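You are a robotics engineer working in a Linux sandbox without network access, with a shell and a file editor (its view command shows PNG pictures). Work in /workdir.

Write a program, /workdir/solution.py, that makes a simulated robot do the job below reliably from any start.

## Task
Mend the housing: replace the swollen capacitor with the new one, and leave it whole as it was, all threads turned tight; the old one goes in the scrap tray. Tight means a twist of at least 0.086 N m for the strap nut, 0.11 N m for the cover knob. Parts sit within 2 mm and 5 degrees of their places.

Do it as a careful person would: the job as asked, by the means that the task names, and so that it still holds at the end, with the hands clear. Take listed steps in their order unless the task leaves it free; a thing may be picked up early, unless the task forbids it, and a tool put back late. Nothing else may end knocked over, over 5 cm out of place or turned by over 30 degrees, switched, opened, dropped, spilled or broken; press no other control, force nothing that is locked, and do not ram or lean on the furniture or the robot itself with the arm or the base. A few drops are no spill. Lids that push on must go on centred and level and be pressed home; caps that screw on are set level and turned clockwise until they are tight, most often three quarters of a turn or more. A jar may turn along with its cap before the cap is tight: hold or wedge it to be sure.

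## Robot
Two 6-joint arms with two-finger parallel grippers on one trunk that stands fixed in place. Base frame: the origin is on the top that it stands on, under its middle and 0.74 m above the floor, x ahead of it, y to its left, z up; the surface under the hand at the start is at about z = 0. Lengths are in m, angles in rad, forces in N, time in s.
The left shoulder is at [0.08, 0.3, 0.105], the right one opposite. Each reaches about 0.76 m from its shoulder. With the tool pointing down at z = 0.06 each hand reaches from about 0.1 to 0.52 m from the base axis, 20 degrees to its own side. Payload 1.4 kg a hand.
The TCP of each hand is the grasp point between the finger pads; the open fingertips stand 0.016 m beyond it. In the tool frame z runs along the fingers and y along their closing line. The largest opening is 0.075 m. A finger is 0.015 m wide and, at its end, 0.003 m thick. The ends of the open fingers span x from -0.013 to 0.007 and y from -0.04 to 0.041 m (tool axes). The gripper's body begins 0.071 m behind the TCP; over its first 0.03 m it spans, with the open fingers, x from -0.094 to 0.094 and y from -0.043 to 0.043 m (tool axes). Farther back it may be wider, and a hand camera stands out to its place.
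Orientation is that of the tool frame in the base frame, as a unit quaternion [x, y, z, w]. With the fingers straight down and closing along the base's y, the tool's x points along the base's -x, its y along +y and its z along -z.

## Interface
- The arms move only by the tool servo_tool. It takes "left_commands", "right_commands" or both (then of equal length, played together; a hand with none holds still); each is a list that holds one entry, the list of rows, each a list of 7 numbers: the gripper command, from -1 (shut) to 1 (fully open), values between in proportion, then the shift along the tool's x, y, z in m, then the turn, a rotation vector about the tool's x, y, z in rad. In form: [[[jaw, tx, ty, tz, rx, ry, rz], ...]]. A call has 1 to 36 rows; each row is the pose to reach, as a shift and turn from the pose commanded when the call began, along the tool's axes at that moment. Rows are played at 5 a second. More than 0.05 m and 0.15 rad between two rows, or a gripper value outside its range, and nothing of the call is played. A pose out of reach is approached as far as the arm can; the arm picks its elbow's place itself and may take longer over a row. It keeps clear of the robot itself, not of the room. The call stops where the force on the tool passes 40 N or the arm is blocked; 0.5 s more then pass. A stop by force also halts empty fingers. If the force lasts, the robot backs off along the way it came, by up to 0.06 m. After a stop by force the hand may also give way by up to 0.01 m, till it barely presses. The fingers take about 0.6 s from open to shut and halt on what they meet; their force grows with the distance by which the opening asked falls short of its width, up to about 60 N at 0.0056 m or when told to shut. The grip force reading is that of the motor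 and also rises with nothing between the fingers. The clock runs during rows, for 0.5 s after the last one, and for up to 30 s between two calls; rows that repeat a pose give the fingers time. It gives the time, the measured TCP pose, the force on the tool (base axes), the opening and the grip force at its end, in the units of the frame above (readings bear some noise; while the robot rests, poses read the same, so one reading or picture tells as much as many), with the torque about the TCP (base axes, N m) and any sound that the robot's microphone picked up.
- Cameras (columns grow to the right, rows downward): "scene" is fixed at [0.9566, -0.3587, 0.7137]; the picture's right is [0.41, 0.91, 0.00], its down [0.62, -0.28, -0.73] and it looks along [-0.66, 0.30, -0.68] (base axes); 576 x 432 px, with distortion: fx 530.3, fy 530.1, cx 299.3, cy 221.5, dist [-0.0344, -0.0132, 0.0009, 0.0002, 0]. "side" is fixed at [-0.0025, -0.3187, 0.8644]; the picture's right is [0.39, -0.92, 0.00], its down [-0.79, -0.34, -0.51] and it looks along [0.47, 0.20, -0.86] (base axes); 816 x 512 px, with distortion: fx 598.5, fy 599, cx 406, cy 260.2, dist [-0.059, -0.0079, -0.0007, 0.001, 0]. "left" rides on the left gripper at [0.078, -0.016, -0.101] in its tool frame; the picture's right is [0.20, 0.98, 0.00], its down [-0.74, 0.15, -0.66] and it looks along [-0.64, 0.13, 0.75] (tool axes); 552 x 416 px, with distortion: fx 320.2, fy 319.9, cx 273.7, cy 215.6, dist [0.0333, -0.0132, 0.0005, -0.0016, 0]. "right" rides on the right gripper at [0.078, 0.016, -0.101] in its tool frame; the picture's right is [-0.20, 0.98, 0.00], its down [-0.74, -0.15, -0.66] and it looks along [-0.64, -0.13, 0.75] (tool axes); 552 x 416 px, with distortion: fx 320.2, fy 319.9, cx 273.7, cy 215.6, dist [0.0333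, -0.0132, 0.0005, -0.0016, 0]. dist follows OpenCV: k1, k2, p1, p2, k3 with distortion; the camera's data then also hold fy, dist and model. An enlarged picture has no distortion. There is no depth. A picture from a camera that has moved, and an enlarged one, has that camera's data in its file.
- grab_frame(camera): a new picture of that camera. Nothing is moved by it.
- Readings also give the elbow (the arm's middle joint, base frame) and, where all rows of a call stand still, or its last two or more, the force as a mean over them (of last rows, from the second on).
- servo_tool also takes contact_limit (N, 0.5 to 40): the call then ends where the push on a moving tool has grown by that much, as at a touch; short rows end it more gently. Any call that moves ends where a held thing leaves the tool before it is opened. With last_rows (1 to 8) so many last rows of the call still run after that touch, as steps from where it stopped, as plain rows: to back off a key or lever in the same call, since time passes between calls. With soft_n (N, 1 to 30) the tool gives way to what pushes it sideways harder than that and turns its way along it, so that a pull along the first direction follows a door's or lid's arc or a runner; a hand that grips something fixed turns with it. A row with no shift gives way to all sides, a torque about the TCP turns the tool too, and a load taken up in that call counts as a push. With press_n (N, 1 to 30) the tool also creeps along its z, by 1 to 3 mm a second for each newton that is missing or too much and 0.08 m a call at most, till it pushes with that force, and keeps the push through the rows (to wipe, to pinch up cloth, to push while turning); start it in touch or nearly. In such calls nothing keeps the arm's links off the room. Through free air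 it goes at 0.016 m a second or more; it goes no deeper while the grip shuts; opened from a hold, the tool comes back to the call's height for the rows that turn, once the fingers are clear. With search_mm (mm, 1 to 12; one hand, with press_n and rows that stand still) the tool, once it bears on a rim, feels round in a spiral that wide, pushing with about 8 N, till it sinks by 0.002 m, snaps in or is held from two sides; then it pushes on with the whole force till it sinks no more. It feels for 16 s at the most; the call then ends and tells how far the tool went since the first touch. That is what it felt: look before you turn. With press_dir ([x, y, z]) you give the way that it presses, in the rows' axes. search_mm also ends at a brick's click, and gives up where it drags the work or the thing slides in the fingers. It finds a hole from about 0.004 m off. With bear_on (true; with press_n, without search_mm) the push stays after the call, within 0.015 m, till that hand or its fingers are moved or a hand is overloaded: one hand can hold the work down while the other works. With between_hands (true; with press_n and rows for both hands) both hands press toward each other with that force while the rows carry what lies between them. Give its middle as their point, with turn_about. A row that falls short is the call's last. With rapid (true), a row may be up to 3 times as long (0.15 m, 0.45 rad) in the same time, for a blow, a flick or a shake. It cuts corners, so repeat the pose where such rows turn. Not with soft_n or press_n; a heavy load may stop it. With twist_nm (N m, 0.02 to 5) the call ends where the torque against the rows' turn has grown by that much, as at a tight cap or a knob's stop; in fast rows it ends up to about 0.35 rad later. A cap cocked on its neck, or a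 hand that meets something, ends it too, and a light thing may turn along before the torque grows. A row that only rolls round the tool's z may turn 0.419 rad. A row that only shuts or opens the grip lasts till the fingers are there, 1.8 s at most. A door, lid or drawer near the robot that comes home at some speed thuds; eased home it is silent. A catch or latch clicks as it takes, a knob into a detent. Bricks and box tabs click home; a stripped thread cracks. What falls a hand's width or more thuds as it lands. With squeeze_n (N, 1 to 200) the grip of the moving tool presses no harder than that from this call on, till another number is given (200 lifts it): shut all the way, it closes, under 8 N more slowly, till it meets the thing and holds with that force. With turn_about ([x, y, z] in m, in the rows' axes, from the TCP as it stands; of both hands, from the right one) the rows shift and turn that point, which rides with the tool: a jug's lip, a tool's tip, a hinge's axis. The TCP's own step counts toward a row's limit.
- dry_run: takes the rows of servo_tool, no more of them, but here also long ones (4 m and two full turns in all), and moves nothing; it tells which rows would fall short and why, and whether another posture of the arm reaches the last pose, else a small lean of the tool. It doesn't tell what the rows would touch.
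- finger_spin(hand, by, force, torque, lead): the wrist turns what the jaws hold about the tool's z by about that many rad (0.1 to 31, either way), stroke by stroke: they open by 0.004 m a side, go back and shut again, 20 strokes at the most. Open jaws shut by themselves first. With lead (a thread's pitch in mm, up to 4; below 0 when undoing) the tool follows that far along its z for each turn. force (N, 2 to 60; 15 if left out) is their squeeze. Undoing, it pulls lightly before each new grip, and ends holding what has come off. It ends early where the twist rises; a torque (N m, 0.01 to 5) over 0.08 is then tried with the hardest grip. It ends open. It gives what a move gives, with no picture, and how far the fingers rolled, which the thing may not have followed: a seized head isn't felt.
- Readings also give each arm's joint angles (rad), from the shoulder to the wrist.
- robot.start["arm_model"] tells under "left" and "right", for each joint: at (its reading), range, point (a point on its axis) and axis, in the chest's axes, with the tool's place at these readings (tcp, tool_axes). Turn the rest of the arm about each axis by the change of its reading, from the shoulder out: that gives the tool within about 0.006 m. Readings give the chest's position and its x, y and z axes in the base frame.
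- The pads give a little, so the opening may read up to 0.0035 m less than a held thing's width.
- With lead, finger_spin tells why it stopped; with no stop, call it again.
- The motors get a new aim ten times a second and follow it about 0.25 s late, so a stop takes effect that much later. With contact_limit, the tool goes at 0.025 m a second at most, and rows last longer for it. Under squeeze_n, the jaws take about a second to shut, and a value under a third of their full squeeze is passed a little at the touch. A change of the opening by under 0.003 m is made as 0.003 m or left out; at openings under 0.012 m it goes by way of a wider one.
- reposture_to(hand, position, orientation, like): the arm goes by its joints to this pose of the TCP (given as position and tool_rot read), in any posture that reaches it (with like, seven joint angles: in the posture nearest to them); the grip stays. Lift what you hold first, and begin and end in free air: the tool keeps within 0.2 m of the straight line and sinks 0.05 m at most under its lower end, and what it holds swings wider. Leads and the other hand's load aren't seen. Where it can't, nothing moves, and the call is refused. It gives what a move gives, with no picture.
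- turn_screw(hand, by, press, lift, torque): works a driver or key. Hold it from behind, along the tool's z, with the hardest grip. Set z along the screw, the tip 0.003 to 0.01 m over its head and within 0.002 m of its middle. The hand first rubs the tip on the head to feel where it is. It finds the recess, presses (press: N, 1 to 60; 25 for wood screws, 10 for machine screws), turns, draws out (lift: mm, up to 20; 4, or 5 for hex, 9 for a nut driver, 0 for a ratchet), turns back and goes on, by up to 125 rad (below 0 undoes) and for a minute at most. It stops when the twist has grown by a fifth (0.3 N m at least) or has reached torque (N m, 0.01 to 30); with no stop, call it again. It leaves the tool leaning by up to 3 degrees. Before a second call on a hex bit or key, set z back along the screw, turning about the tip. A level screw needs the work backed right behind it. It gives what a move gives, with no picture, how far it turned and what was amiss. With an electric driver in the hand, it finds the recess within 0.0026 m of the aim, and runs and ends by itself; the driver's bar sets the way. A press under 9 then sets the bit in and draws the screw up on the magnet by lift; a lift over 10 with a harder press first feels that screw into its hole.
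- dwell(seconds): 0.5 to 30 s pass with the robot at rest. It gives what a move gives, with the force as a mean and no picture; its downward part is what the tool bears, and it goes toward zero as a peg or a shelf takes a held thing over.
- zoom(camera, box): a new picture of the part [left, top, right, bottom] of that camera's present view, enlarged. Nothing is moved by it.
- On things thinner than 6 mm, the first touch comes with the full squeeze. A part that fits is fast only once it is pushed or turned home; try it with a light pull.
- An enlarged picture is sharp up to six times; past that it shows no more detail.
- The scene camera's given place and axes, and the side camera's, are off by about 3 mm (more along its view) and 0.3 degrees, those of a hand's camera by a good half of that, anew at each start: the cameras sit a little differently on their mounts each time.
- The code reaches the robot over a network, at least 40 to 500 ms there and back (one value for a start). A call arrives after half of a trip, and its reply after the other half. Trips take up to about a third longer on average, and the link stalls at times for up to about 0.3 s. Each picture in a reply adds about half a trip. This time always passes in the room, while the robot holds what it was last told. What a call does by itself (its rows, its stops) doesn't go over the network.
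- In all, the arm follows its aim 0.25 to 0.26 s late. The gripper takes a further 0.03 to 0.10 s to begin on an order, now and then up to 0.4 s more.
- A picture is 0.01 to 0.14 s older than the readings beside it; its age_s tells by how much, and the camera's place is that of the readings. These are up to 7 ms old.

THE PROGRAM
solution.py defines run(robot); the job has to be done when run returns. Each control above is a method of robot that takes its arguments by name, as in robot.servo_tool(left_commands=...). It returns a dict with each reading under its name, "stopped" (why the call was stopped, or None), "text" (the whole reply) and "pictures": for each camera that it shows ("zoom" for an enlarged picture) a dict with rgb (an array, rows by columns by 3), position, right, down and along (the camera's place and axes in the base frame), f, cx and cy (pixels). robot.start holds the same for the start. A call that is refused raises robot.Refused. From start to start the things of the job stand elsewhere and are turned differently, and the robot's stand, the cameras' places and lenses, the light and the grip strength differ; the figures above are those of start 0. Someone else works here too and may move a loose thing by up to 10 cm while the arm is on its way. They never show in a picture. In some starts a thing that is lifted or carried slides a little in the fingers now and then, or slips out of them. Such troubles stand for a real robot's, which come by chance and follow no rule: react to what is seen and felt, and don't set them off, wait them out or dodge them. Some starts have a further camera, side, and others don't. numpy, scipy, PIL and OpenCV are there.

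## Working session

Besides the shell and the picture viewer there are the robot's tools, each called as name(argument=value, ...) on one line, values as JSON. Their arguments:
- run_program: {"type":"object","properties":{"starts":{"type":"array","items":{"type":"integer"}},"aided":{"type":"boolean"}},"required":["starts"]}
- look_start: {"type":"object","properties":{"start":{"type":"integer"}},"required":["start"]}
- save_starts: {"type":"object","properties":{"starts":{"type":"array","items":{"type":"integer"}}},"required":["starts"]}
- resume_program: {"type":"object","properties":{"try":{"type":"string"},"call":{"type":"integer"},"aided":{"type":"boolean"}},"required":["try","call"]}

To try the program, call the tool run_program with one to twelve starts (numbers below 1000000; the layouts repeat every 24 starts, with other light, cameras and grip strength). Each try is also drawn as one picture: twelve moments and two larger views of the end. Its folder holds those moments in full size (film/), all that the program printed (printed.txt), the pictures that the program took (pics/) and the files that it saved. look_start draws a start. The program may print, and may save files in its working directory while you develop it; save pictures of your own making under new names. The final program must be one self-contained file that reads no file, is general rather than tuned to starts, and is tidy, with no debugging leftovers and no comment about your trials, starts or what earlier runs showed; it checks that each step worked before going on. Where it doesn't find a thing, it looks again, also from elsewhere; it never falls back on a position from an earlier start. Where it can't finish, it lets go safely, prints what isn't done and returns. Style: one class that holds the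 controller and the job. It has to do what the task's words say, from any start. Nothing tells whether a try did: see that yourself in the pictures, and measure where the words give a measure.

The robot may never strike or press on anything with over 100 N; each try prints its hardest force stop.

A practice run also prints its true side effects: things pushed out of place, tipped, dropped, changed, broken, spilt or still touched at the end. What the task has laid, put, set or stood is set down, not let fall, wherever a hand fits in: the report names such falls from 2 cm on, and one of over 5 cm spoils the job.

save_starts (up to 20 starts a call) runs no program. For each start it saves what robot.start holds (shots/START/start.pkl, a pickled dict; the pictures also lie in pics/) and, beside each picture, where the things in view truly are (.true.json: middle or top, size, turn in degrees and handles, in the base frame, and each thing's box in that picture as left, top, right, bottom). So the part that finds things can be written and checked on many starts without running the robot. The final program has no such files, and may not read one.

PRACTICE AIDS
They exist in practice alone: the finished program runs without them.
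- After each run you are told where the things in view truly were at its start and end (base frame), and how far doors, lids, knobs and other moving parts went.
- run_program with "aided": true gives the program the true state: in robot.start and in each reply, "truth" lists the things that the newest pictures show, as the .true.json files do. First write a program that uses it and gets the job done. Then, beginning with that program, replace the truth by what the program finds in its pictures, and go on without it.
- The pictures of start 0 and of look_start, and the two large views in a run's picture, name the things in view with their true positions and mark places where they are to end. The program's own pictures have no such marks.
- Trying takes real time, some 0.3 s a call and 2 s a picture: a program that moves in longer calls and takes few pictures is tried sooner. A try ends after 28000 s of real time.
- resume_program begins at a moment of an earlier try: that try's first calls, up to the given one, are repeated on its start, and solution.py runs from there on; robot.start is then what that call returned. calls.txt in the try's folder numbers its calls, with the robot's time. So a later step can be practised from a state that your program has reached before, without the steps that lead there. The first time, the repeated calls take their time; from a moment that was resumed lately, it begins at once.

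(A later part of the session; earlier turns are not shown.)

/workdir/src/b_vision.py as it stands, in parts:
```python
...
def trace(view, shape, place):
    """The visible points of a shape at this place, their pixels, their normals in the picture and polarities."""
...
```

```bash
cd /workdir; for s in 6 17 20 7 3 19 1 11; do echo "== $s"; ls runs/032_start$s | grep -v '^v[0-9]' | tr '\n' ' '; echo; tail -3 runs/032_start$s/trace.txt 2>/dev/null | cut -c1-200; tail -3 runs/032_start$s/printed.txt 2>/dev/null | cut -c1-200; done; du -sh runs; df -h /workdir | tail -1
```

```text
== 6
0.ck 1.ck 10.ck 11.ck 12.ck 13.ck 2.ck 3.ck 4.ck 5.ck 6.ck 7.ck 8.ck 9.ck pics printed.txt solution.py trace.txt 
599 1046   stroke -3.69 pull 0 raised 1.8 dz -1.1 gap 16.1 Tz 0.06 
601 1054   stroke -3.68 pull 0 raised 1.3 dz -0.2 gap 16.6 Tz 0.05 
604 1073   stroke -3.69 pull 0 raised 0.9 dz -1.3 gap 16.9 Tz 0.02 
Trying again: the fingers missed the new capacitor.
== 17
0.ck 1.ck 10.ck 11.ck 12.ck 13.ck 14.ck 15.ck 2.ck 3.ck 4.ck 5.ck 6.ck 7.ck 8.ck 9.ck pics printed.txt solution.py trace.txt 
579 1008   stroke -3.70 pull 0 raised 5.3 dz -2.2 gap 23.8 Tz 0.07 
582 1017   stroke -3.69 pull 0 raised 4.6 dz -1.0 gap 23.8 Tz 0.06 
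584 1026   stroke -3.69 pull 0 raised 3.8 dz -0.7 gap 23.8 Tz 0.07 
== 20
0.ck 1.ck 10.ck 11.ck 12.ck 13.ck 14.ck 2.ck 3.ck 4.ck 5.ck 6.ck 7.ck 8.ck 9.ck pics printed.txt solution.py trace.txt 
571 1013   press 3 -> 4.5 off [-0.3  1.2] F [-0.2 -1.4  7.1]
577 1022   press 0 -> 0.3 off [-1.6  0.2] F [ 0.7 -0.6 -0.5]
578 1025   press 3 -> 4.7 off [-1.4  1.5] F [-0.1 -0.6  8.4]
Trying again: the new capacitor slipped out of the fingers.
Trying again: the fingers missed the new capacitor.
== 7
0.ck 1.ck 10.ck 11.ck 12.ck 13.ck 14.ck 15.ck 2.ck 3.ck 4.ck 5.ck 6.ck 7.ck 8.ck 9.ck pics printed.txt solution.py trace.txt 
585 994   stroke -3.70 pull 9 raised 9.0 dz 2.2 gap 24.0 Tz 0.05 
585 994  release knob housing [ 0.  0. 88.] tilt 0
590 1014   stroke -3.69 pull 0 raised 6.8 dz -1.3 gap 24.0 Tz 0.05 
Trying again: the cover is not where it was.
Trying again: the cover is not where it was.
== 3
0.ck 1.ck 10.ck 11.ck 2.ck 3.ck 4.ck 5.ck 6.ck 7.ck 8.ck 9.ck calls.txt film film.png pics printed.txt solution.py trace.txt 
378 704   sight_housing  housing d[-0.5  0.4  0. ] r[ 0.   0.  -0.3] sup 0.89 n417 v67 err[ 2.  1. -1.] mis 43
379 704   sight_seated [ 0.1  0.4  0.3  0.  -0.6 -0.6] new capacitor d[-0.3  0.4  0. ] r[ 0.   0.  -0.3] sup 1.00 n93 v68 err[ 3.  1. -0.]
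379 704 == STEP 11 fit the strap real 531
Trying again: the new capacitor is not where it was.
Trying again: the fingers missed the new capacitor.
== 19
0.ck 1.ck 2.ck 3.ck 4.ck 5.ck 6.ck 7.ck 99.ck calls.txt film film.png log.pkl pics printed.txt solution.py trace.txt 
268 500   sight_housing False housing d[0. 0. 0.] r[0. 0. 0.] sup 0.07 n509 v48 err[  90. -190.   -1.] mis 229
270 505   sight_housing False housing d[0. 0. 0.] r[0. 0. 0.] sup 0.03 n372 v49 err[  90. -190.   -1.] mis 229
273 509   sight_housing False housing d[0. 0. 0.] r[0. 0. 0.] sup 0.07 n325 v50 err[  90. -190.   -1.] mis 229
Trying again: the housing is not where it was.
Trying again: the housing is not where it was.
Stopped: the housing is not where it was. Not done: take the nut 2 off; take the strap off; put the old capacitor in the tray; fit the new capacitor; fit the strap; fit the nut 2; fit the nut 1; fit t
== 1
0.ck 1.ck 10.ck 11.ck 12.ck 13.ck 14.ck 15.ck 2.ck 3.ck 4.ck 5.ck 6.ck 7.ck 8.ck 9.ck 99.ck calls.txt film film.png log.pkl pics printed.txt solution.py trace.txt 
559 1201 !! Mishap there is no clear way for the arm @ put_on>tighten>reach_into>travel
560 1203 !! Mishap there is no clear way for the arm @ put_on>tighten>reach_into>travel
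561 1204 !! Mishap there is no clear way for the arm @ put_on>tighten>reach_into>travel
Trying again: there is no clear way for the arm.
Trying again: there is no clear way for the arm.
Stopped: there is no clear way for the arm. Not done: fit the knob; clear the hands.
== 11
0.ck 1.ck 10.ck 11.ck 2.ck 3.ck 4.ck 5.ck 6.ck 7.ck 8.ck 9.ck 99.ck calls.txt film film.png log.pkl pics printed.txt solution.py trace.txt 
349 717   spot False strap d[0. 0. 0.] r[0. 0. 0.] sup 0.75 n257 v59 err[71. -2. -1.]
353 719   spot  strap d[-69.    9.6   8.4] r[ -10.2  -14.4 -164.4] sup 0.82 n64 v62 err[3. 9. 7.]
353 719 !! Unfinished the strap lies where the hand cannot take it @ put_on>fetch>stand_up>first_grip
Trying again: a place is out of the arm's reach.
Trying again: the strap is not where it was.
Stopped: the strap lies where the hand cannot take it. Not done: fit the strap; fit the nut 2; fit the nut 1; fit the cover; fit the knob; clear the hands.
4.0G	runs
/dev/vda        252G  5.8G   76G   8% /
```

```bash
cd /workdir; for s in 6 17 20 7 3 19 1 11; do echo "== $s $(stat -c '%y' runs/032_start$s/solution.py | cut -c12-19) $(stat -c '%y' runs/032_start$s/0.ck | cut -c12-19) -> $(stat -c '%y' runs/032_start$s/trace.txt | cut -c12-19)  $(grep STEP runs/032_start$s/trace.txt | tail -1) pics $(ls runs/032_start$s/pics | wc -l)"; done; dmesg 2>/dev/null | tail -5; ps aux | head -30; cat /sys/fs/cgroup/memory.max /sys/fs/cgroup/memory.events 2>/dev/null; cat runs/032_start3/printed.txt; tail -3 runs/032_start3/calls.txt
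```

```text
== 6 20:07:08 20:07:08 -> 20:23:28  546 942 == STEP 13 fit the nut 1 real 784 pics 204
== 17 20:07:08 20:07:09 -> 20:21:42  507 916 == STEP 15 fit the knob real 773 pics 194
== 20 20:07:08 20:07:09 -> 20:21:50  552 985 == STEP 14 fit the cover real 831 pics 200
== 7 20:07:31 20:07:33 -> 20:23:28  565 967 == STEP 15 fit the knob real 806 pics 264
== 3 20:07:31 20:07:33 -> 20:16:24  379 704 == STEP 11 fit the strap real 531 pics 152
== 19 20:07:29 20:07:30 -> 20:13:56  197 376 == STEP 7 take the nut 2 off real 286 pics 132
== 1 20:07:07 20:07:08 -> 20:55:23  521 1108 == STEP 15 fit the knob real 2829 pics 184
== 11 20:07:30 20:07:31 -> 20:17:46  333 683 == STEP 11 fit the strap real 526 pics 148
USER       PID %CPU %MEM    VSZ   RSS TTY      STAT START   TIME COMMAND
root         1  0.4  0.3  66032 13704 ?        S<Ll 16:19   1:18 /process_api --firecracker-init --addr 0.0.0.0:2024 --max-ws-buffer-size 32768 --block-local-connections --log-vsock-port 5002 --control-vsock-port 5001 --listen-vsock-port 2024 --tcp-readiness-only --auth-required
root         2  0.0  0.0      0     0 ?        S    16:19   0:00 [kthreadd]
root         3  0.0  0.0      0     0 ?        S    16:19   0:00 [pool_workqueue_release]
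root         4  0.0  0.0      0     0 ?        I<   16:19   0:00 [kworker/R-rcu_gp]
root         5  0.0  0.0      0     0 ?        I<   16:19   0:00 [kworker/R-sync_wq]
root         6  0.0  0.0      0     0 ?        I<   16:19   0:00 [kworker/R-kvfree_rcu_reclaim]
root         7  0.0  0.0      0     0 ?        I<   16:19   0:00 [kworker/R-slub_flushwq]
root         8  0.0  0.0      0     0 ?        I<   16:19   0:00 [kworker/R-netns]
root        10  0.0  0.0      0     0 ?        I<   16:19   0:00 [kworker/0:0H-kblockd]
root        13  0.0  0.0      0     0 ?        I<   16:19   0:00 [kworker/R-mm_percpu_wq]
root        14  0.0  0.0      0     0 ?        S    16:19   0:00 [ksoftirqd/0]
root        15  0.0  0.0      0     0 ?        I    16:19   0:02 [rcu_preempt]
root        16  0.0  0.0      0     0 ?        S    16:19   0:00 [rcu_exp_par_gp_kthread_worker/0]
root        17  0.0  0.0      0     0 ?        S    16:19   0:00 [rcu_exp_gp_kthread_worker]
root        18  0.0  0.0      0     0 ?        S    16:19   0:00 [migration/0]
root        19  0.0  0.0      0     0 ?        I<   16:19   0:00 [kworker/R-vmap_drain]
root        20  0.0  0.0      0     0 ?        I<   16:19   0:00 [kworker/R-vmap_drain_helpers]
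root        21  0.0  0.0      0     0 ?        S    16:19   0:00 [cpuhp/0]
root        22  0.0  0.0      0     0 ?        S    16:19   0:00 [cpuhp/1]
root        23  0.0  0.0      0     0 ?        S    16:19   0:00 [migration/1]
root        24  0.0  0.0      0     0 ?        S    16:19   0:00 [ksoftirqd/1]
root        26  0.0  0.0      0     0 ?        I<   16:19   0:00 [kworker/1:0H-kblockd]
root        27  0.0  0.0      0     0 ?        S    16:19   0:00 [kdevtmpfs]
root        28  0.0  0.0      0     0 ?        I<   16:19   0:00 [kworker/R-inet_frag_wq]
root        29  0.0  0.0      0     0 ?        I    16:19   0:00 [rcu_tasks_kthread]
root        30  0.0  0.0      0     0 ?        I    16:19   0:00 [rcu_tasks_rude_kthread]
root        31  0.0  0.0      0     0 ?        I<   16:19   0:00 [kworker/R-cgroup_pidlist_destroy]
root        32  0.0  0.0      0     0 ?        S    16:19   0:00 [kauditd]
root        33  0.0  0.0      0     0 ?        S<   16:19   0:00 [pr/ttyS0]
Trying again: the new capacitor is not where it was.
Trying again: the fingers missed the new capacitor.
378 704.6 s zoom
379 705.0 s zoom
380 706.4 s servo_tool
```

```bash
cd /workdir; tail -14 runs/032_start1/trace.txt | head -9 | cut -c1-170; cat tmp/c.py; cat tmp/s.py; ls runs/032_start1/film; python3 tmp/c.py 032_start1 536 556 | cut -c1-220
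```

```text
531 1155  grasp knob 23.9/24.0 lean 13
535 1162   sight_held  knob d[-0.4 -0.1  0.3] r[-0.  -0.1  0. ] sup 1.00 n37 v84
535 1162   sight_housing  housing d[ 0.  -0.1  0. ] r[0. 0. 0.] sup 0.97 n106 v84 err[-4. -3. -1.] mis 10
540 1171   press 3 -> 3.5 off [ 1.7 -0.6] F [ 1.  -1.1  5.2]
546 1179   press 3 -> 3.5 off [-0.5  0.4] F [ 2.5 -1.   3.6]
552 1188   press 3 -> 2.4 off [-1.3 -0.4] F [-5.8 -0.1 -0.2]
553 1192   stroke -3.70 pull 9 raised 9.9 dz 2.8 gap 23.9 Tz 0.05 
553 1192  release knob housing [ 0.  0. 88.] tilt 0
556 1196 !! Mishap there is no clear way for the arm @ put_on>tighten>reach_into>travel
exec(open('/workdir/dev/off.py').read()); np.set_printoptions(precision=1)
d=load(sys.argv[1],False); h=d.arm.side
for c in d.calls:
    if int(sys.argv[2])<=c['n']<=int(sys.argv[3]):
        r=c['rd']; T=inverse(c['housing'])@c['tool'] if len(sys.argv)<5 else c['tool']
        print(c['n'],'t%.1f'%r['t'],'n%d'%len(c['rows']),'j%.2f'%c['rows'][-1][0],np.array(c['rows'][-1][1:4])*1e3,'tip',carry(T,[0,0,.012])*1e3,'F',np.array(r[h+'_wrist_force']),'Tz %.2f'%r[h+'_wrist_torque'][2],'g%.1f'%(r[h+'_finger_gap']*1e3),'L',c['lead']*1e3,''.join(k[0] for k in c['o']))
exec(open('/workdir/dev/off.py').read())
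r=glob.glob(f'/workdir/runs/{sys.argv[1]}*')[0]; ims=[]
for k in sys.argv[4:]:
    f=f'{r}/v{int(k):03d}.jpg' if k.isdigit() else glob.glob(f'{r}/{k}')[0]
    im=cv2.imread(f)[...,::-1]; ims.append(label(cv2.resize(im,(552,int(552*im.shape[0]/im.shape[1])),interpolation=cv2.INTER_AREA),k))
mont(ims,int(sys.argv[2]),scale=float(sys.argv[3]))
00_0s.png
01_31s.png
02_68s.png
03_131s.png
04_198s.png
05_279s.png
06_393s.png
07_540s.png
08_710s.png
09_884s.png
10_1038s.png
11_1209s.png
```

View /workdir/runs/032_start1/film.png

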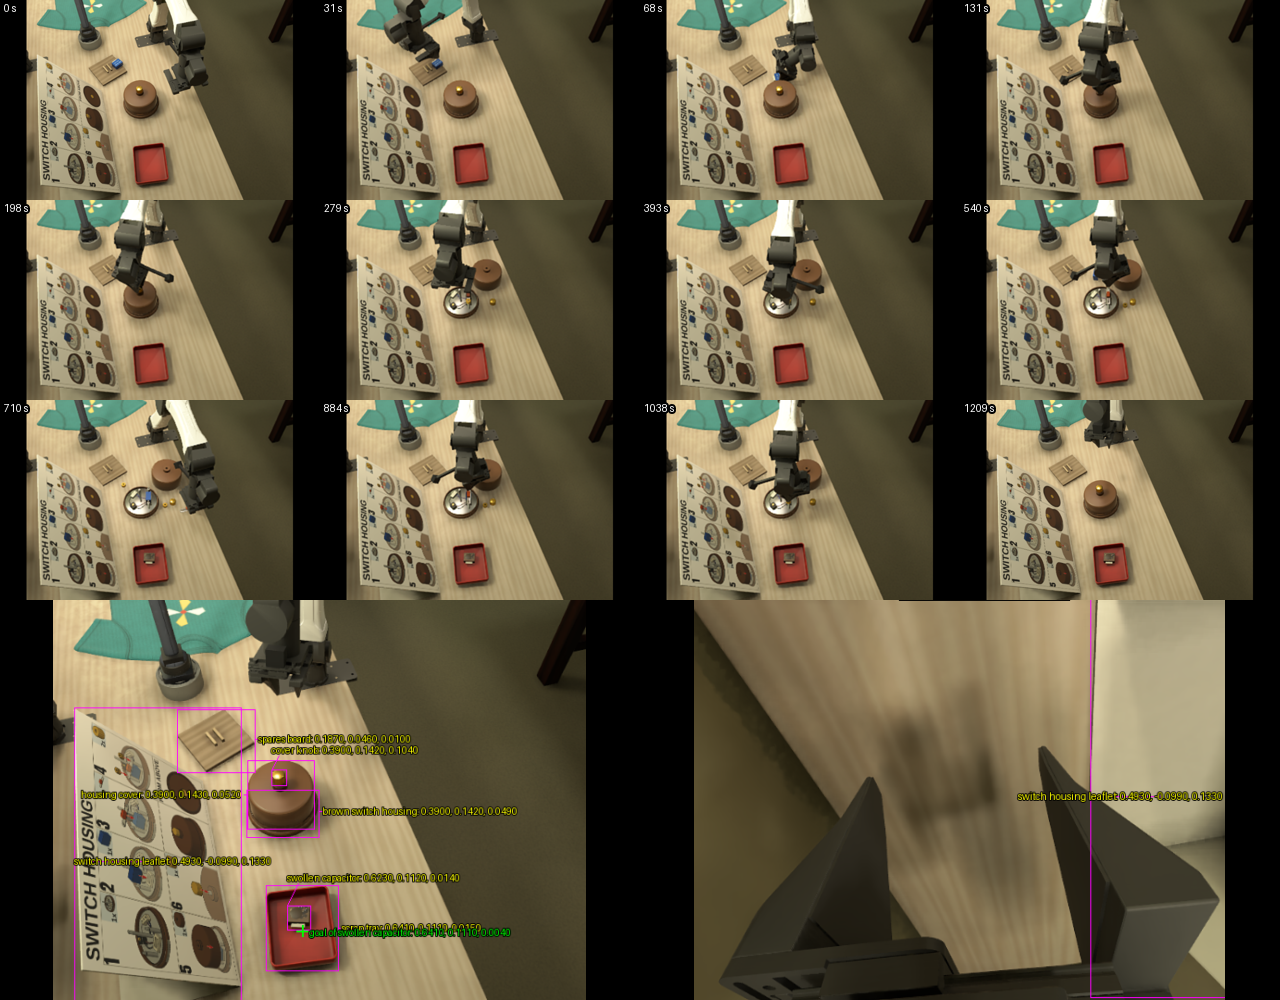

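```bash
cd /workdir; cat > tmp/tr.sh <<'E'
# tr.sh run : condensed trace
grep -v -E 'stroke .*[0-9] $' runs/$1/trace.txt | awk '!/sight_housing  |  sight  /' | sed -e 's/  */ /g' | cut -c1-${2:-130}
E
bash tmp/tr.sh 032_start6; echo; bash tmp/tr.sh 032_start20
```

```text
0 0 == STEP 0 find the things real 0
2 0 == STEP 1 choose an arm real 14
2 0 == STEP 2 measure the housing real 14
5 9 find_camera sup 1.00 n84 v1
12 20 == STEP 3 stand the new capacitor ready real 26
18 27 sight_flat board d[ -4.9 -13.6 0. ] r[0. 0. 0.2] sup 0.67 n263 v6 err[-3. -7. 0.]
20 27 spot new capacitor d[-19.8 -22.3 23.8] r[ 32.5 116.6 100.6] sup 0.92 n115 v8 err[-0. -8. -2.]
49 70 grasp new capacitor 45.5/37.5 lean 60
49 70 !! Mishap the fingers missed the new capacitor @ prepare>stand_up>pick>grasp>grasp
55 77 sight_flat board d[-0.2 -0.1 0. ] r[ 0. 0. -0.2] sup 0.74 n267 v11 err[-3. -8. 0.]
56 77 spot new capacitor d[-6.7 3.8 -1.9] r[ 0.2 -1.2 -4.2] sup 0.96 n116 v12 err[-1. -8. -1.]
78 111 grasp new capacitor 37.2/37.5 lean 58
81 114 sight_held new capacitor d[-4.9 -0.4 13.1] r[ 0.5 -4.9 0.5] sup 0.98 n117 v15
83 130 sight_held new capacitor d[-0.5 -0.1 0.7] r[ 0. -0.2 -0.1] sup 0.99 n83 v16
85 132 release new capacitor table [279. -68.1 15.1] tilt 96
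99 148 grasp new capacitor 36.1/37.0 lean 1
101 150 sight_held new capacitor d[-0. -0.1 -0.3] r[-0. -1.8 0.2] sup 0.97 n96 v20
103 156 sight_held new capacitor d[-0.3 -0.2 0.5] r[ 0.6 -0.6 0.4] sup 0.97 n97 v21
105 159 release new capacitor table [ 428.1 -290.4 10. ] tilt 89
119 176 grasp new capacitor 37.2/37.5 lean 49
121 177 sight_held new capacitor d[ 1.5 -0.1 0.7] r[ 0.1 4.2 -0.2] sup 1.00 n51 v25
123 183 sight_held new capacitor d[ 0.2 0. -0.1] r[ 0. 0.2 -0. ] sup 1.00 n51 v26
125 186 release new capacitor table [ 419.4 -302.4 0.7] tilt 0
129 189 == STEP 4 take the knob off real 171
175 304 sight_held knob d[-1. -0. -1.1] r[-0. -1. 0.] sup 0.97 n31 v32
177 307 release knob table [299.4 -75.8 2.2] tilt 0
180 310 == STEP 5 take the cover off real 273
190 322 grasp cover 26.5/28.0 lean 17
194 329 sight_held cover d[ 0.4 -0.2 -0.2] r[-0.1 -0.1 0. ] sup 0.80 n131 v34
196 332 release cover table [ 274. -289.7 -0.4] tilt 0
208 350 == STEP 6 take the nut 1 off real 302
258 477 sight_held nut 1 d[-1.8 0.1 -0.5] r[ 0. 0.1 -0. ] sup 0.92 n49 v43
260 480 release nut 1 table [ 255.6 -159.7 -1.4] tilt 0
263 483 == STEP 7 take the nut 2 off real 398
308 600 sight_held nut 2 d[-2.1 -0.2 -0.8] r[-0. -1.4 0. ] sup 0.92 n48 v48
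310 602 release nut 2 table [ 444.2 -255.9 -1.3] tilt 0
313 606 == STEP 8 take the strap off real 490
323 619 grasp strap 23.4/23.5 lean 6
327 626 sight_held strap d[ 0.4 -0.2 -0.7] r[ 0. 2. -0.] sup 0.88 n126 v50
329 628 release strap table [363.3 -56. -0.7] tilt 0
332 632 == STEP 9 put the old capacitor in the tray real 509
342 644 grasp old capacitor 37.2/37.5 lean 6
344 646 call None heard: pop F [-0.9 0.2 -1.6] Tz 0.01
347 651 sight_flat False tray d[0. 0. 0.] r[0. 0. 0.] sup 0.43 n145 v52 err[ 5. -8. 0.]
347 651 spot False tray d[ 4. -14. 0.] r[ -0. -0. -159.3] sup 0.43 n145 v52 err[ 5. -8. 0.]
351 653 sight_flat tray d[ 8.4 -6.3 0. ] r[ 0. 0. 159.8] sup 0.70 n153 v53 err[-6. 2. 0.]
351 653 spot tray d[-11.6 9.7 0. ] r[ 0. 0. 159.8] sup 0.70 n153 v53 err[-6. 2. 0.]
353 655 sight_held old capacitor d[-0.2 -0.3 0.5] r[ 0.1 -0.8 -0.2] sup 1.00 n69 v54
355 657 release old capacitor table [ 133.8 -125.3 5.5] tilt 0
358 661 == STEP 10 fit the new capacitor real 531
368 676 grasp new capacitor 37.2/37.5 lean 6
372 686 sight_held new capacitor d[-1.4 0.1 -1.8] r[-0. -1.8 0.1] sup 1.00 n66 v58
377 692 press 7 -> 6.7 off [-0.5 -0.3] F [-0.8 0.9 12. ]
383 698 press 7 -> 6.5 off [0.6 0.2] F [-0.5 0.8 10.5]
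389 710 press 7 -> 4.9 off [-2.1 -1.2] F [-0.6 0.9 9.1]
392 711 sight_held new capacitor d[-0. 0. -0.2] r[ 0. -0.4 -0. ] sup 1.00 n66 v60
397 717 press 7 -> 4.3 off [-1.1 -0.7] F [1.2 1.2 8.4]
398 719 call None heard: snap F [-1. 0.4 15. ] Tz -0.04
398 719 press 22 -> -1.0 off [-1.1 -1.4] F [-1. 0.4 15. ]
398 719 release new capacitor housing [ 0. -31.2 18. ] tilt 0
403 723 sight_seated [ 0.4 0. 0.5 -0.5 -0.9 -0.1] new capacitor d[0. 0. 0.] r[ 0. 0. -0.] sup 1.00 n98 v62 err[-3. -4. -0.]
403 723 == STEP 11 fit the strap real 630
413 736 grasp strap 23.4/23.5 lean 6
417 742 sight_held strap d[ 0. -0.1 -0.8] r[-0.1 1.5 0.1] sup 0.87 n131 v66
422 748 press 3 -> 12.4 off [ 0.6 -0.1] F [ 0.9 0.9 10.1]
428 754 press 3 -> 12.5 off [-0.7 -0.7] F [ 2.9 1.5 11.1]
434 760 press 3 -> 12.6 off [-0.4 -1.4] F [ 1.5 1.5 10.6]
437 761 sight_held strap d[-0.1 0.2 -0.2] r[-0.1 -0.4 0.1] sup 0.88 n131 v68
442 767 press 3 -> 12.5 off [-0.4 -0.8] F [ 1.3 3.1 12.5]
448 773 press 3 -> 0.4 off [-0.8 0.1] F [1.7 0.3 4.6]
448 773 release strap housing [ 0. -31.2 55.3] tilt 0
453 776 sight_seated [-0.3 -0.5 0.7 -1.2 -1. -0.4] strap d[0.1 0. 0. ] r[0. 0. 0.] sup 0.86 n159 v70 err[-3. -3. 0.]
453 776 == STEP 12 fit the nut 2 real 672
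463 790 grasp nut 2 16.9/17.0 lean 13
467 797 sight_held nut 2 d[ 0.1 -0. 0.3] r[ 0. 1.5 -0. ] sup 0.95 n58 v74
472 803 press 3 -> 5.1 off [0.8 0.3] F [3.7 0.7 5.6]
478 808 press 3 -> 4.9 off [ 0.4 -0.2] F [3.8 0.5 4.3]
484 814 press 3 -> 5.1 off [0. 0.1] F [2.7 0. 5.3]
487 815 sight_held nut 2 d[-1.4 -0.2 -0.3] r[-0. -6.8 0. ] sup 0.91 n53 v76
492 821 press 3 -> 4.9 off [1.2 0.2] F [ 2.3 -0.1 6.7]
498 827 press 3 -> 0.2 off [-0.2 0.1] F [ 0.9 -0.1 2. ]
499 831 release nut 2 housing [ 31.2 -31.2 57.6] tilt 0
539 934 call stopped in row 11 (right hand): the torque grew by the amoun F [-1.2 -0.7 0.9] Tz -0.03
539 934 stroke -1.19 pull 0 raised 0.4 dz 0.5 gap 16.4 Tz -0.03 STOP
542 939 call stopped in row 5 (right hand): the torque grew by the amount F [0.9 1.7 0.2] Tz -0.02
542 939 stroke -0.21 pull 0 raised 0.2 dz -2.4 gap 15.9 Tz -0.02 STOP
546 942 sight_seated [ 0.3 -0.1 1.3 -0.7 -0.3 -0. ] nut 2 d[-0.1 -0.1 0. ] r[ 0. 0. -0.1] sup 0.87 n97 v82 err[-3. -5. -0.]
546 942 == STEP 13 fit the nut 1 real 784
555 954 grasp nut 1 17.2/17.0 lean 13
559 960 sight_held nut 1 d[0.2 0.1 0.2] r[ 0. 1.5 -0. ] sup 0.89 n55 v86
564 966 press 3 -> 0.8 off [-1.5 -0.2] F [0.4 0.6 4.8]
565 969 release nut 1 housing [-31.2 -31.2 57.6] tilt 0

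0 0 == STEP 0 find the things real 0
2 0 == STEP 1 choose an arm real 14
3 11 == STEP 2 measure the housing real 18
6 14 find_camera sup 0.96 n84 v1
13 24 == STEP 3 stand the new capacitor ready real 29
18 36 sight_flat board d[9.5 7.3 0. ] r[ 0. 0. -0.1] sup 0.86 n103 v6 err[3. 6. 0.]
19 36 spot new capacitor d[ 37.2 -13.4 22.3] r[ 48.1 -90.6 -86.8] sup 0.96 n137 v7 err[5. 8. 1.]
28 48 grasp new capacitor 37.4/37.5 lean 10
30 49 sight_held new capacitor d[ 0.7 0.2 -0.2] r[-0.1 0.1 0.2] sup 1.00 n58 v10
31 53 call stopped in row 6 (left hand): the held thing left the tool; F [-0.9 -0.2 -1.3] Tz 0.03
31 53 !! Mishap the new capacitor slipped out of the fingers @ prepare>stand_up>set_down>approach>play>command>command
36 61 sight_flat board d[1.1 0. 0. ] r[ 0. 0. 179.6] sup 0.81 n213 v11 err[5. 6. 0.]
37 61 spot new capacitor d[ -7.7 117.2 0. ] r[ -0. -0. -112.7] sup 1.00 n37 v12 err[1. 1. 9.]
37 61 == STEP 4 take the knob off real 78
83 174 sight_held knob d[ 3.4 0. -1.5] r[-0. -1. 0.] sup 0.97 n36 v17
85 176 release knob table [323.2 60.9 2. ] tilt 0
88 179 == STEP 5 take the cover off real 178
96 189 grasp cover 25.4/28.0 lean 17
100 196 sight_held cover d[ 0.7 -0. 0.1] r[ 0. 0.6 -0. ] sup 0.89 n133 v19
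103 200 release cover table [129.5 -64.3 -1. ] tilt 0
115 218 == STEP 6 take the nut 1 off real 205
162 329 sight_held nut 1 d[ 1.6 0.1 -0.5] r[ 0. 0.5 -0. ] sup 0.94 n50 v28
165 332 release nut 1 table [302.1 107.6 -2.4] tilt 0
168 335 == STEP 7 take the nut 2 off real 287
213 446 sight_held nut 2 d[1.9 0.1 2.1] r[ 0. 0.9 -0. ] sup 0.96 n53 v33
215 449 release nut 2 table [246.9 157.7 -1. ] tilt 0
218 452 == STEP 8 take the strap off real 369
228 464 grasp strap 23.1/23.5 lean 6
232 470 sight_held strap d[ 1.9 0. -0.1] r[ 0.1 2.3 -0.1] sup 0.86 n132 v35
235 473 release strap table [95.4 66.7 -1.3] tilt 0
238 477 == STEP 9 put the old capacitor in the tray real 387
248 488 grasp old capacitor 37.0/37.5 lean 6
249 489 call None heard: pop F [-0.5 1. -1.5] Tz 0.02
252 497 sight_flat tray d[ 6.5 -13.3 0. ] r[ 0. 0. 150.8] sup 0.78 n133 v37 err[-8. -9. -0.]
252 497 spot tray d[-7.5 -9.3 0. ] r[ 0. 0. -0.6] sup 0.78 n133 v37 err[-8. -9. -0.]
255 504 sight_held old capacitor d[ 2.1 -0.1 -0.2] r[-0. -0.8 -0.1] sup 1.00 n74 v38
260 509 release old capacitor table [ 222.4 -213.5 4.6] tilt 18
266 515 == STEP 10 fit the new capacitor real 417
279 534 grasp new capacitor 45.6/37.5 lean 6
279 534 !! Mishap the fingers missed the new capacitor @ put_on>fetch>pick>grasp>grasp
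282 537 sight_flat board d[-2.2 0.8 0. ] r[ 0. 0. -1.6] sup 0.71 n273 v41 err[2. 7. 0.]
283 537 spot new capacitor d[18.5 1.5 16.3] r[-125.5 -8.4 126.8] sup 0.96 n119 v42 err[4. 7. 1.]
293 548 grasp new capacitor 36.1/37.0 lean 0
295 550 sight_held new capacitor d[ 1.4 0. -0.2] r[ 0.1 0.5 -0.2] sup 1.00 n90 v45
297 578 sight_held new capacitor d[-0.1 0. 0.2] r[ 0. -0.3 0.1] sup 0.97 n89 v46
299 580 release new capacitor table [351.1 -12.4 9.9] tilt 90
313 596 grasp new capacitor 37.2/37.5 lean 51
315 597 sight_held new capacitor d[ 2.3 -0.1 1.1] r[ 0.1 2.1 -0.2] sup 1.00 n53 v50
317 603 sight_held new capacitor d[ 0.2 0. -0.1] r[0. 0.2 0. ] sup 1.00 n53 v51
319 606 release new capacitor table [292.7 -16.5 1.1] tilt 0
332 619 grasp new capacitor 37.2/37.5 lean 6
336 629 sight_held new capacitor d[-0.8 -0.1 -0.2] r[ 0. -0.6 -0. ] sup 1.00 n70 v56
341 634 press 7 -> 6.4 off [-0.6 0.7] F [ 0.6 -0.7 13.5]
347 640 press 7 -> 4.9 off [-0.1 1.2] F [-0.1 -1.2 13.8]
353 645 press 7 -> 4.9 off [-0.6 -0.4] F [ 1.3 -1.2 10.9]
356 646 sight_held new capacitor d[ 0.1 -0. -0.3] r[ 0. -0.2 0. ] sup 1.00 n70 v58
361 651 press 7 -> 6.2 off [-0.1 -0.4] F [-1. 0.8 11.5]
367 657 press 7 -> 6.5 off [ 1.1 -1.5] F [ 0.7 -1.7 12.3]
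373 663 press 7 -> 6.5 off [-0.7 0.1] F [ 0.9 -2.2 12.2]
376 664 sight_held new capacitor d[-1.1 0.1 0.8] r[-0.1 -1.7 0. ] sup 1.00 n71 v60
381 669 press 7 -> 6.1 off [-0.2 0.1] F [ 1.7 -1.8 12.3]
387 675 press 7 -> 5.9 off [ 0.4 -0.3] F [ 0.1 -1. 11.9]
391 679 press 7 -> 4.4 off [-0.4 0.2] F [ 0.8 -1.7 10.4]
392 681 call None heard: snap F [ 0.3 -1.8 18.2] Tz -0.01
392 681 press 22 -> -1.6 off [-0.6 0. ] F [ 0.3 -1.8 18.2]
392 681 release new capacitor housing [ 0. -31.2 18. ] tilt 0
397 691 sight_seated [ 0.4 -0.1 0.1 -0.6 -0.1 0.3] new capacitor d[ 0. -0. 0.] r[0. 0. 0.] sup 1.00 n98 v62 err[ 1. -2. -0.]
397 691 == STEP 11 fit the strap real 621
404 700 grasp strap 23.3/23.5 lean 6
408 706 sight_held strap d[-0.5 0.1 -0.1] r[ 0.1 -1.6 -0.1] sup 0.95 n122 v66
413 712 press 3 -> -0.3 off [0.5 1. ] F [-1.9 1.3 3.5]
413 712 release strap housing [ 0. -31.2 55.3] tilt 0
418 715 sight_seated [-0.6 0. 0.8 -0.6 -0. 0.4] strap d[-0.1 -0.1 0. ] r[0. 0. 0.2] sup 0.88 n160 v68 err[ 2. -2. 0.]
418 715 == STEP 12 fit the nut 2 real 640
428 727 grasp nut 2 16.0/17.0 lean 13
432 733 sight_held nut 2 d[1.3 0.2 0.9] r[ 0. -0.6 -0. ] sup 0.86 n58 v72
437 738 press 3 -> 5.5 off [-0.1 0.8] F [1.6 0.8 9. ]
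443 743 press 3 -> 0.6 off [-0.4 -1.1] F [ 0.2 -0.4 6. ]
444 747 release nut 2 housing [ 31.2 -31.2 57.6] tilt 0
485 849 call stopped in row 11 (left hand): the torque grew by the amount F [-0.3 0.4 0.7] Tz -0.02
485 849 stroke -1.20 pull 0 raised 0.4 dz -0.2 gap 16.4 Tz -0.02 STOP
487 854 call stopped in row 7 (left hand): the torque grew by the amount F [-0.4 0.5 0. ] Tz -0.14
487 854 stroke -0.28 pull 0 raised 0.2 dz 0.3 gap 15.8 Tz -0.14 STOP
491 856 sight_seated [-0.3 0.2 0.8 -0.6 0.7 -0. ] nut 2 d[ 0. 0. -0.] r[ 0. 0. -0.1] sup 0.90 n97 v78 err[ 1. -1. -0.]
491 856 == STEP 13 fit the nut 1 real 739
501 868 grasp nut 1 16.8/17.0 lean 13
505 875 sight_held nut 1 d[ 0.6 0.3 -0.2] r[ 0. 0.1 -0. ] sup 0.98 n52 v82
510 880 press 3 -> 0.2 off [ 1.4 -1.1] F [ 0.9 -2. 10.1]
511 884 release nut 1 housing [-31.2 -31.2 57.6] tilt 0
545 978 call stopped in row 13 (left hand): the torque grew by the amount F [-1.7 1.6 -0.1] Tz -0.05
545 978 stroke -1.46 pull 0 raised 0.4 dz -1.1 gap 16.6 Tz -0.05 STOP
548 983 call stopped in row 3 (left hand): the torque grew by the amount F [-0.1 0.4 0.1] Tz 0.0
548 983 stroke -0.01 pull 0 raised 0.2 dz -0.0 gap 16.8 Tz 0.00 STOP
552 985 sight_seated [-0.1 -0.1 0.4 -0. -0.3 0. ] nut 1 d[-0. -0. -0.] r[0. 0. 0.1] sup 0.91 n281 v87 err[ 2. -4. -0.]
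552 985 == STEP 14 fit the cover real 831
562 1000 grasp cover 25.4/28.0 lean 17
565 1005 sight_held cover d[ 2.3 0.1 -0.1] r[-0.1 1.2 0. ] sup 0.91 n134 v90
570 1010 press 0 -> 0.1 off [-0.5 -0.7] F [ 1.8 -3.3 -0.2]
571 1013 press 3 -> 4.5 off [-0.3 1.2] F [-0.2 -1.4 7.1]
577 1022 press 0 -> 0.3 off [-1.6 0.2] F [ 0.7 -0.6 -0.5]
578 1025 press 3 -> 4.7 off [-1.4 1.5] F [-0.1 -0.6 8.4]
```

```bash
cd /workdir; for s in 17 7; do bash tmp/tr.sh 032_start$s | grep -v -E 'sight_held .* sup (1|0.9|0.8[5-9])|STEP (0|1|2) |call stopped in row .*torque|sight_seated'; echo; done
```

```text
5 9 find_camera sup 1.00 n84 v1
12 20 == STEP 3 stand the new capacitor ready real 25
19 28 sight_flat board d[13.3 -0. 0. ] r[ 0. 0. -2.3] sup 0.86 n62 v6 err[ 4. -3. 0.]
20 28 spot new capacitor d[ 3.2 20.3 16.6] r[100.9 -2.5 -2.3] sup 0.93 n117 v7 err[ 3. -2. 0.]
39 50 grasp new capacitor 36.4/37.0 lean 45
42 52 sight_held False new capacitor d[0. 0. 0.] r[0. 0. 0.] sup 0.55 n77 v10
46 60 release new capacitor table [ 326.3 -289.6 13.3] tilt 91
60 78 grasp new capacitor 37.1/37.5 lean 51
66 87 release new capacitor table [ 306. -298.1 1.6] tilt 0
70 90 == STEP 4 take the knob off real 86
115 207 release knob table [ 395.6 -311. 0.7] tilt 0
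118 210 == STEP 5 take the cover off real 191
128 221 grasp cover 27.4/28.0 lean 17
134 230 release cover table [302.7 -42.1 0.6] tilt 0
146 248 == STEP 6 take the nut 1 off real 219
194 366 release nut 1 table [ 417.6 -276.5 -1.4] tilt 0
197 369 == STEP 7 take the nut 2 off real 303
244 484 release nut 2 table [ 268. -150.5 -1.2] tilt 0
247 487 == STEP 8 take the strap off real 388
255 498 grasp strap 23.4/23.5 lean 6
261 507 release strap table [ 268. -240.2 0.9] tilt 0
264 510 == STEP 9 put the old capacitor in the tray real 406
274 522 grasp old capacitor 37.1/37.5 lean 6
275 524 call None heard: pop F [ 0.3 0.5 -1.7] Tz -0.02
278 529 sight_flat tray d[ 3.3 -1.9 0. ] r[0. 0. 2.5] sup 0.67 n153 v42 err[-4. 4. 0.]
278 529 spot tray d[-10.7 2.1 0. ] r[ 0. 0. -4.3] sup 0.67 n153 v42 err[-4. 4. 0.]
283 534 release old capacitor table [ 140.2 -108.8 4.7] tilt 0
286 537 == STEP 10 fit the new capacitor real 426
296 548 grasp new capacitor 37.1/37.5 lean 0
305 562 press 7 -> 3.1 off [ 0.2 -0.1] F [3.7 0.2 9.3]
306 565 call None heard: snap F [ 2.9 -0.6 14.4] Tz 0.01
306 565 press 22 -> -1.8 off [-0.9 -0. ] F [ 2.9 -0.6 14.4]
306 565 release new capacitor housing [ 0. -31.2 18. ] tilt 0
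311 569 == STEP 11 fit the strap real 453
321 580 grasp strap 23.4/23.5 lean 6
330 592 press 3 -> 11.4 off [2.2 0.2] F [-0.2 1.8 9.9]
336 597 press 3 -> 10.6 off [-0.1 -0.8] F [-3.2 0.2 8. ]
342 603 press 3 -> 10.3 off [1. 0.5] F [-0.2 0.8 10.5]
345 604 sight_held strap d[-0.4 0.5 -0.4] r[ 0.1 -0.6 -0.1] sup 0.82 n125 v55
350 610 press 3 -> 9.3 off [-0.8 -0.1] F [-0.1 0.9 9.8]
356 616 press 3 -> 9.1 off [-0.2 -0.3] F [-0.4 1.1 10. ]
362 622 press 3 -> -1.3 off [1.1 1. ] F [0.7 0.8 4.7]
362 622 release strap housing [ 0. -31.2 55.3] tilt 0
367 625 == STEP 12 fit the nut 2 real 501
376 637 grasp nut 2 16.9/17.0 lean 13
385 649 press 3 -> -0.2 off [-0.6 -0.6] F [-3.9 -0.6 0.8]
386 653 release nut 2 housing [ 31.2 -31.2 57.6] tilt 0
417 750 stroke -1.49 pull 0 raised 0.4 dz -0.0 gap 16.6 Tz -0.02 STOP
420 755 stroke -0.02 pull 0 raised 0.2 dz -1.3 gap 16.6 Tz -0.01 STOP
424 757 == STEP 13 fit the nut 1 real 648
434 772 grasp nut 1 16.9/17.0 lean 13
443 784 press 3 -> -0.2 off [ 0.2 -1.2] F [ 0.9 -0.5 2.7]
444 788 release nut 1 housing [-31.2 -31.2 57.6] tilt 0
476 881 stroke -1.44 pull 0 raised 0.4 dz 0.5 gap 16.6 Tz 0.00 STOP
479 885 stroke -0.04 pull 0 raised 0.2 dz 0.7 gap 16.9 Tz -0.10 STOP
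483 888 == STEP 14 fit the cover real 752
493 901 grasp cover 27.4/28.0 lean 17
501 911 press 0 -> -1.4 off [-0.4 0.1] F [2. 0. 0.5]
502 913 press 3 -> -1.0 off [0.5 0.4] F [0.6 1. 3.1]
502 913 release cover housing [ 0. 0. 16.] tilt 0
507 916 == STEP 15 fit the knob real 773
517 928 grasp knob 23.8/24.0 lean 13
526 940 press 3 -> 3.6 off [2.3 0.8] F [2.6 0.5 5.5]
532 945 press 3 -> 3.8 off [0.2 0.2] F [0.8 0. 4.7]
538 950 press 3 -> 3.5 off [-0.3 -0.1] F [-0.3 -0.9 4.6]
546 955 press 3 -> 3.0 off [1.6 0.6] F [2.8 0.7 6.5]
552 960 press 3 -> 3.3 off [0.5 0.3] F [2. 0.6 4.7]
558 965 press 3 -> 2.2 off [ 0.1 -0.2] F [ 1.3 -0.2 2.8]
559 969 release knob housing [ 0. 0. 88.] tilt 0

5 9 find_camera sup 0.99 n84 v1
12 19 == STEP 3 stand the new capacitor ready real 33
17 24 sight_flat board d[-3.4 4.6 0. ] r[ 0. 0. -3.4] sup 0.85 n264 v6 err[ 2. -0. 0.]
18 24 spot new capacitor d[-21.4 13.4 13.3] r[66.7 62.3 40. ] sup 1.00 n117 v7 err[ 3. -1. -1.]
37 49 grasp new capacitor 36.2/37.0 lean 53
45 60 release new capacitor table [ 315.9 -299.2 19.2] tilt 91
59 78 grasp new capacitor 37.4/37.5 lean 51
65 90 release new capacitor table [ 283.4 -199.1 0.7] tilt 0
69 93 == STEP 4 take the knob off real 93
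115 210 release knob table [ 295.8 -315.4 2.7] tilt 0
118 213 == STEP 5 take the cover off real 198
128 224 grasp cover 27.2/28.0 lean 17
135 235 release cover table [348.6 -94.1 -1.4] tilt 0
147 253 == STEP 6 take the nut 1 off real 226
196 371 release nut 1 table [ 348.4 -335.8 -2.9] tilt 0
199 374 == STEP 7 take the nut 2 off real 310
245 493 release nut 2 table [ 409.4 -340.3 -0.4] tilt 0
248 497 == STEP 8 take the strap off real 403
258 512 grasp strap 23.4/23.5 lean 6
264 521 release strap table [ 255.5 -261. 0.1] tilt 0
267 525 == STEP 9 put the old capacitor in the tray real 421
277 536 grasp old capacitor 37.1/37.5 lean 6
278 538 call None heard: pop F [ 0.2 -0.2 -1.3] Tz -0.03
281 543 sight_flat tray d[-1.5 13.9 0. ] r[ 0. 0. 167.2] sup 0.69 n156 v42 err[-4. 1. 0.]
281 543 spot tray d[ 2.5 -0.1 0. ] r[ 0. 0. -0.1] sup 0.69 n156 v42 err[-4. 1. 0.]
285 547 release old capacitor table [ 183.5 -118.9 3.7] tilt 0
288 550 == STEP 10 fit the new capacitor real 440
298 563 grasp new capacitor 37.1/37.5 lean 6
307 579 press 7 -> 5.5 off [-0.4 -0.3] F [ 2.1 0.1 10.6]
313 584 press 7 -> 5.8 off [-0.4 0.1] F [1.5 0.9 9.1]
319 590 press 7 -> 5.5 off [0.6 0.2] F [1.9 0.5 9.4]
327 596 press 7 -> 5.8 off [-1.4 -0.1] F [-0.3 1.1 11.8]
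333 602 press 7 -> 2.6 off [-0.5 -0.4] F [1.1 0.2 8.6]
334 605 call None heard: snap F [ 0.4 1. 16.7] Tz 0.06
334 605 press 22 -> -1.8 off [-0.7 -0.1] F [ 0.4 1. 16.7]
334 605 release new capacitor housing [ 0. -31.2 18. ] tilt 0
339 608 == STEP 11 fit the strap real 487
349 620 grasp strap 23.4/23.5 lean 6
358 632 press 3 -> -1.2 off [-2. -0.3] F [-3.4 -0.3 1.9]
358 632 release strap housing [ 0. -31.2 55.3] tilt 0
363 634 == STEP 12 fit the nut 2 real 506
373 648 grasp nut 2 16.6/17.0 lean 13
382 660 press 3 -> 0.4 off [-1.2 -0.1] F [ 1. -1. 4.4]
383 664 release nut 2 housing [ 31.2 -31.2 57.6] tilt 0
415 765 stroke -1.34 pull 0 raised 0.4 dz 0.0 gap 16.3 Tz -0.01 STOP
418 769 stroke -0.04 pull 0 raised 0.2 dz -0.0 gap 16.6 Tz -0.05 STOP
422 771 == STEP 13 fit the nut 1 real 652
432 784 grasp nut 1 16.0/17.0 lean 13
441 796 press 3 -> 1.2 off [-0.8 -1.6] F [ 1.7 -1.2 7.9]
442 800 release nut 1 housing [-31.2 -31.2 57.6] tilt 0
476 895 stroke -1.19 pull 0 raised 0.4 dz -1.1 gap 16.3 Tz 0.01 STOP
479 900 stroke -0.26 pull 0 raised 0.2 dz -0.5 gap 15.7 Tz -0.11 STOP
483 902 == STEP 14 fit the cover real 750
488 910 sight False cover d[0. 0. 0.] r[0. 0. 0.] sup 0.93 n176 v77 err[ 2. 2. -1.]
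488 910 !! Mishap the cover is not where it was @ put_on>fetch>pick
493 912 spot False cover d[0. 0. 0.] r[0. 0. 0.] sup 0.33 n206 v80 err[ 2. 2. -1.]
498 915 spot cover d[-0.3 -0.4 0.7] r[0. 0. 0.] sup 0.95 n202 v82 err[2. 1. 0.]
503 920 sight False cover d[0. 0. 0.] r[0. 0. 0.] sup 0.93 n176 v84 err[ 2. 2. -0.]
503 920 !! Mishap the cover is not where it was @ put_on>fetch>pick
508 923 spot False cover d[0. 0. 0.] r[0. 0. 0.] sup 0.51 n201 v87 err[ 2. 2. -0.]
514 926 spot False cover d[0. 0. 0.] r[0. 0. 0.] sup 0.22 n200 v90 err[ 2. 2. -0.]
517 928 spot False cover d[0. 0. 0.] r[0. 0. 0.] sup 0.09 n77 v92 err[ 2. 2. -0.]
523 930 spot False cover d[0. 0. 0.] r[0. 0. 0.] sup 0.50 n207 v95 err[ 2. 2. -0.]
526 931 spot False cover d[0. 0. 0.] r[0. 0. 0.] sup 0.04 n70 v97 err[ 2. 2. -0.]
530 934 spot False cover d[0. 0. 0.] r[0. 0. 0.] sup 0.27 n188 v100 err[ 2. 2. -0.]
536 938 spot False cover d[0. 0. 0.] r[0. 0. 0.] sup 0.28 n184 v103 err[ 2. 2. -0.]
539 940 spot False cover d[0. 0. 0.] r[0. 0. 0.] sup 0.41 n220 v105 err[ 2. 2. -0.]
543 942 spot cover d[-0.3 -0.2 -0.2] r[0. 0. 0.] sup 0.68 n150 v108 err[ 1. 2. -1.]
553 953 grasp cover 27.2/28.0 lean 17
559 961 press 0 -> 0.5 off [-0.8 -0.6] F [3.1 0.5 0.1]
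560 964 press 3 -> -0.7 off [-0. -0.1] F [ 0. -0.7 0.7]
560 964 release cover housing [ 0. 0. 16.] tilt 0
565 967 == STEP 15 fit the knob real 806
575 978 grasp knob 24.0/24.0 lean 13
584 990 press 3 -> 1.5 off [-1.3 -1.4] F [-1.3 0.4 3.9]
585 994 release knob housing [ 0. 0. 88.] tilt 0
```

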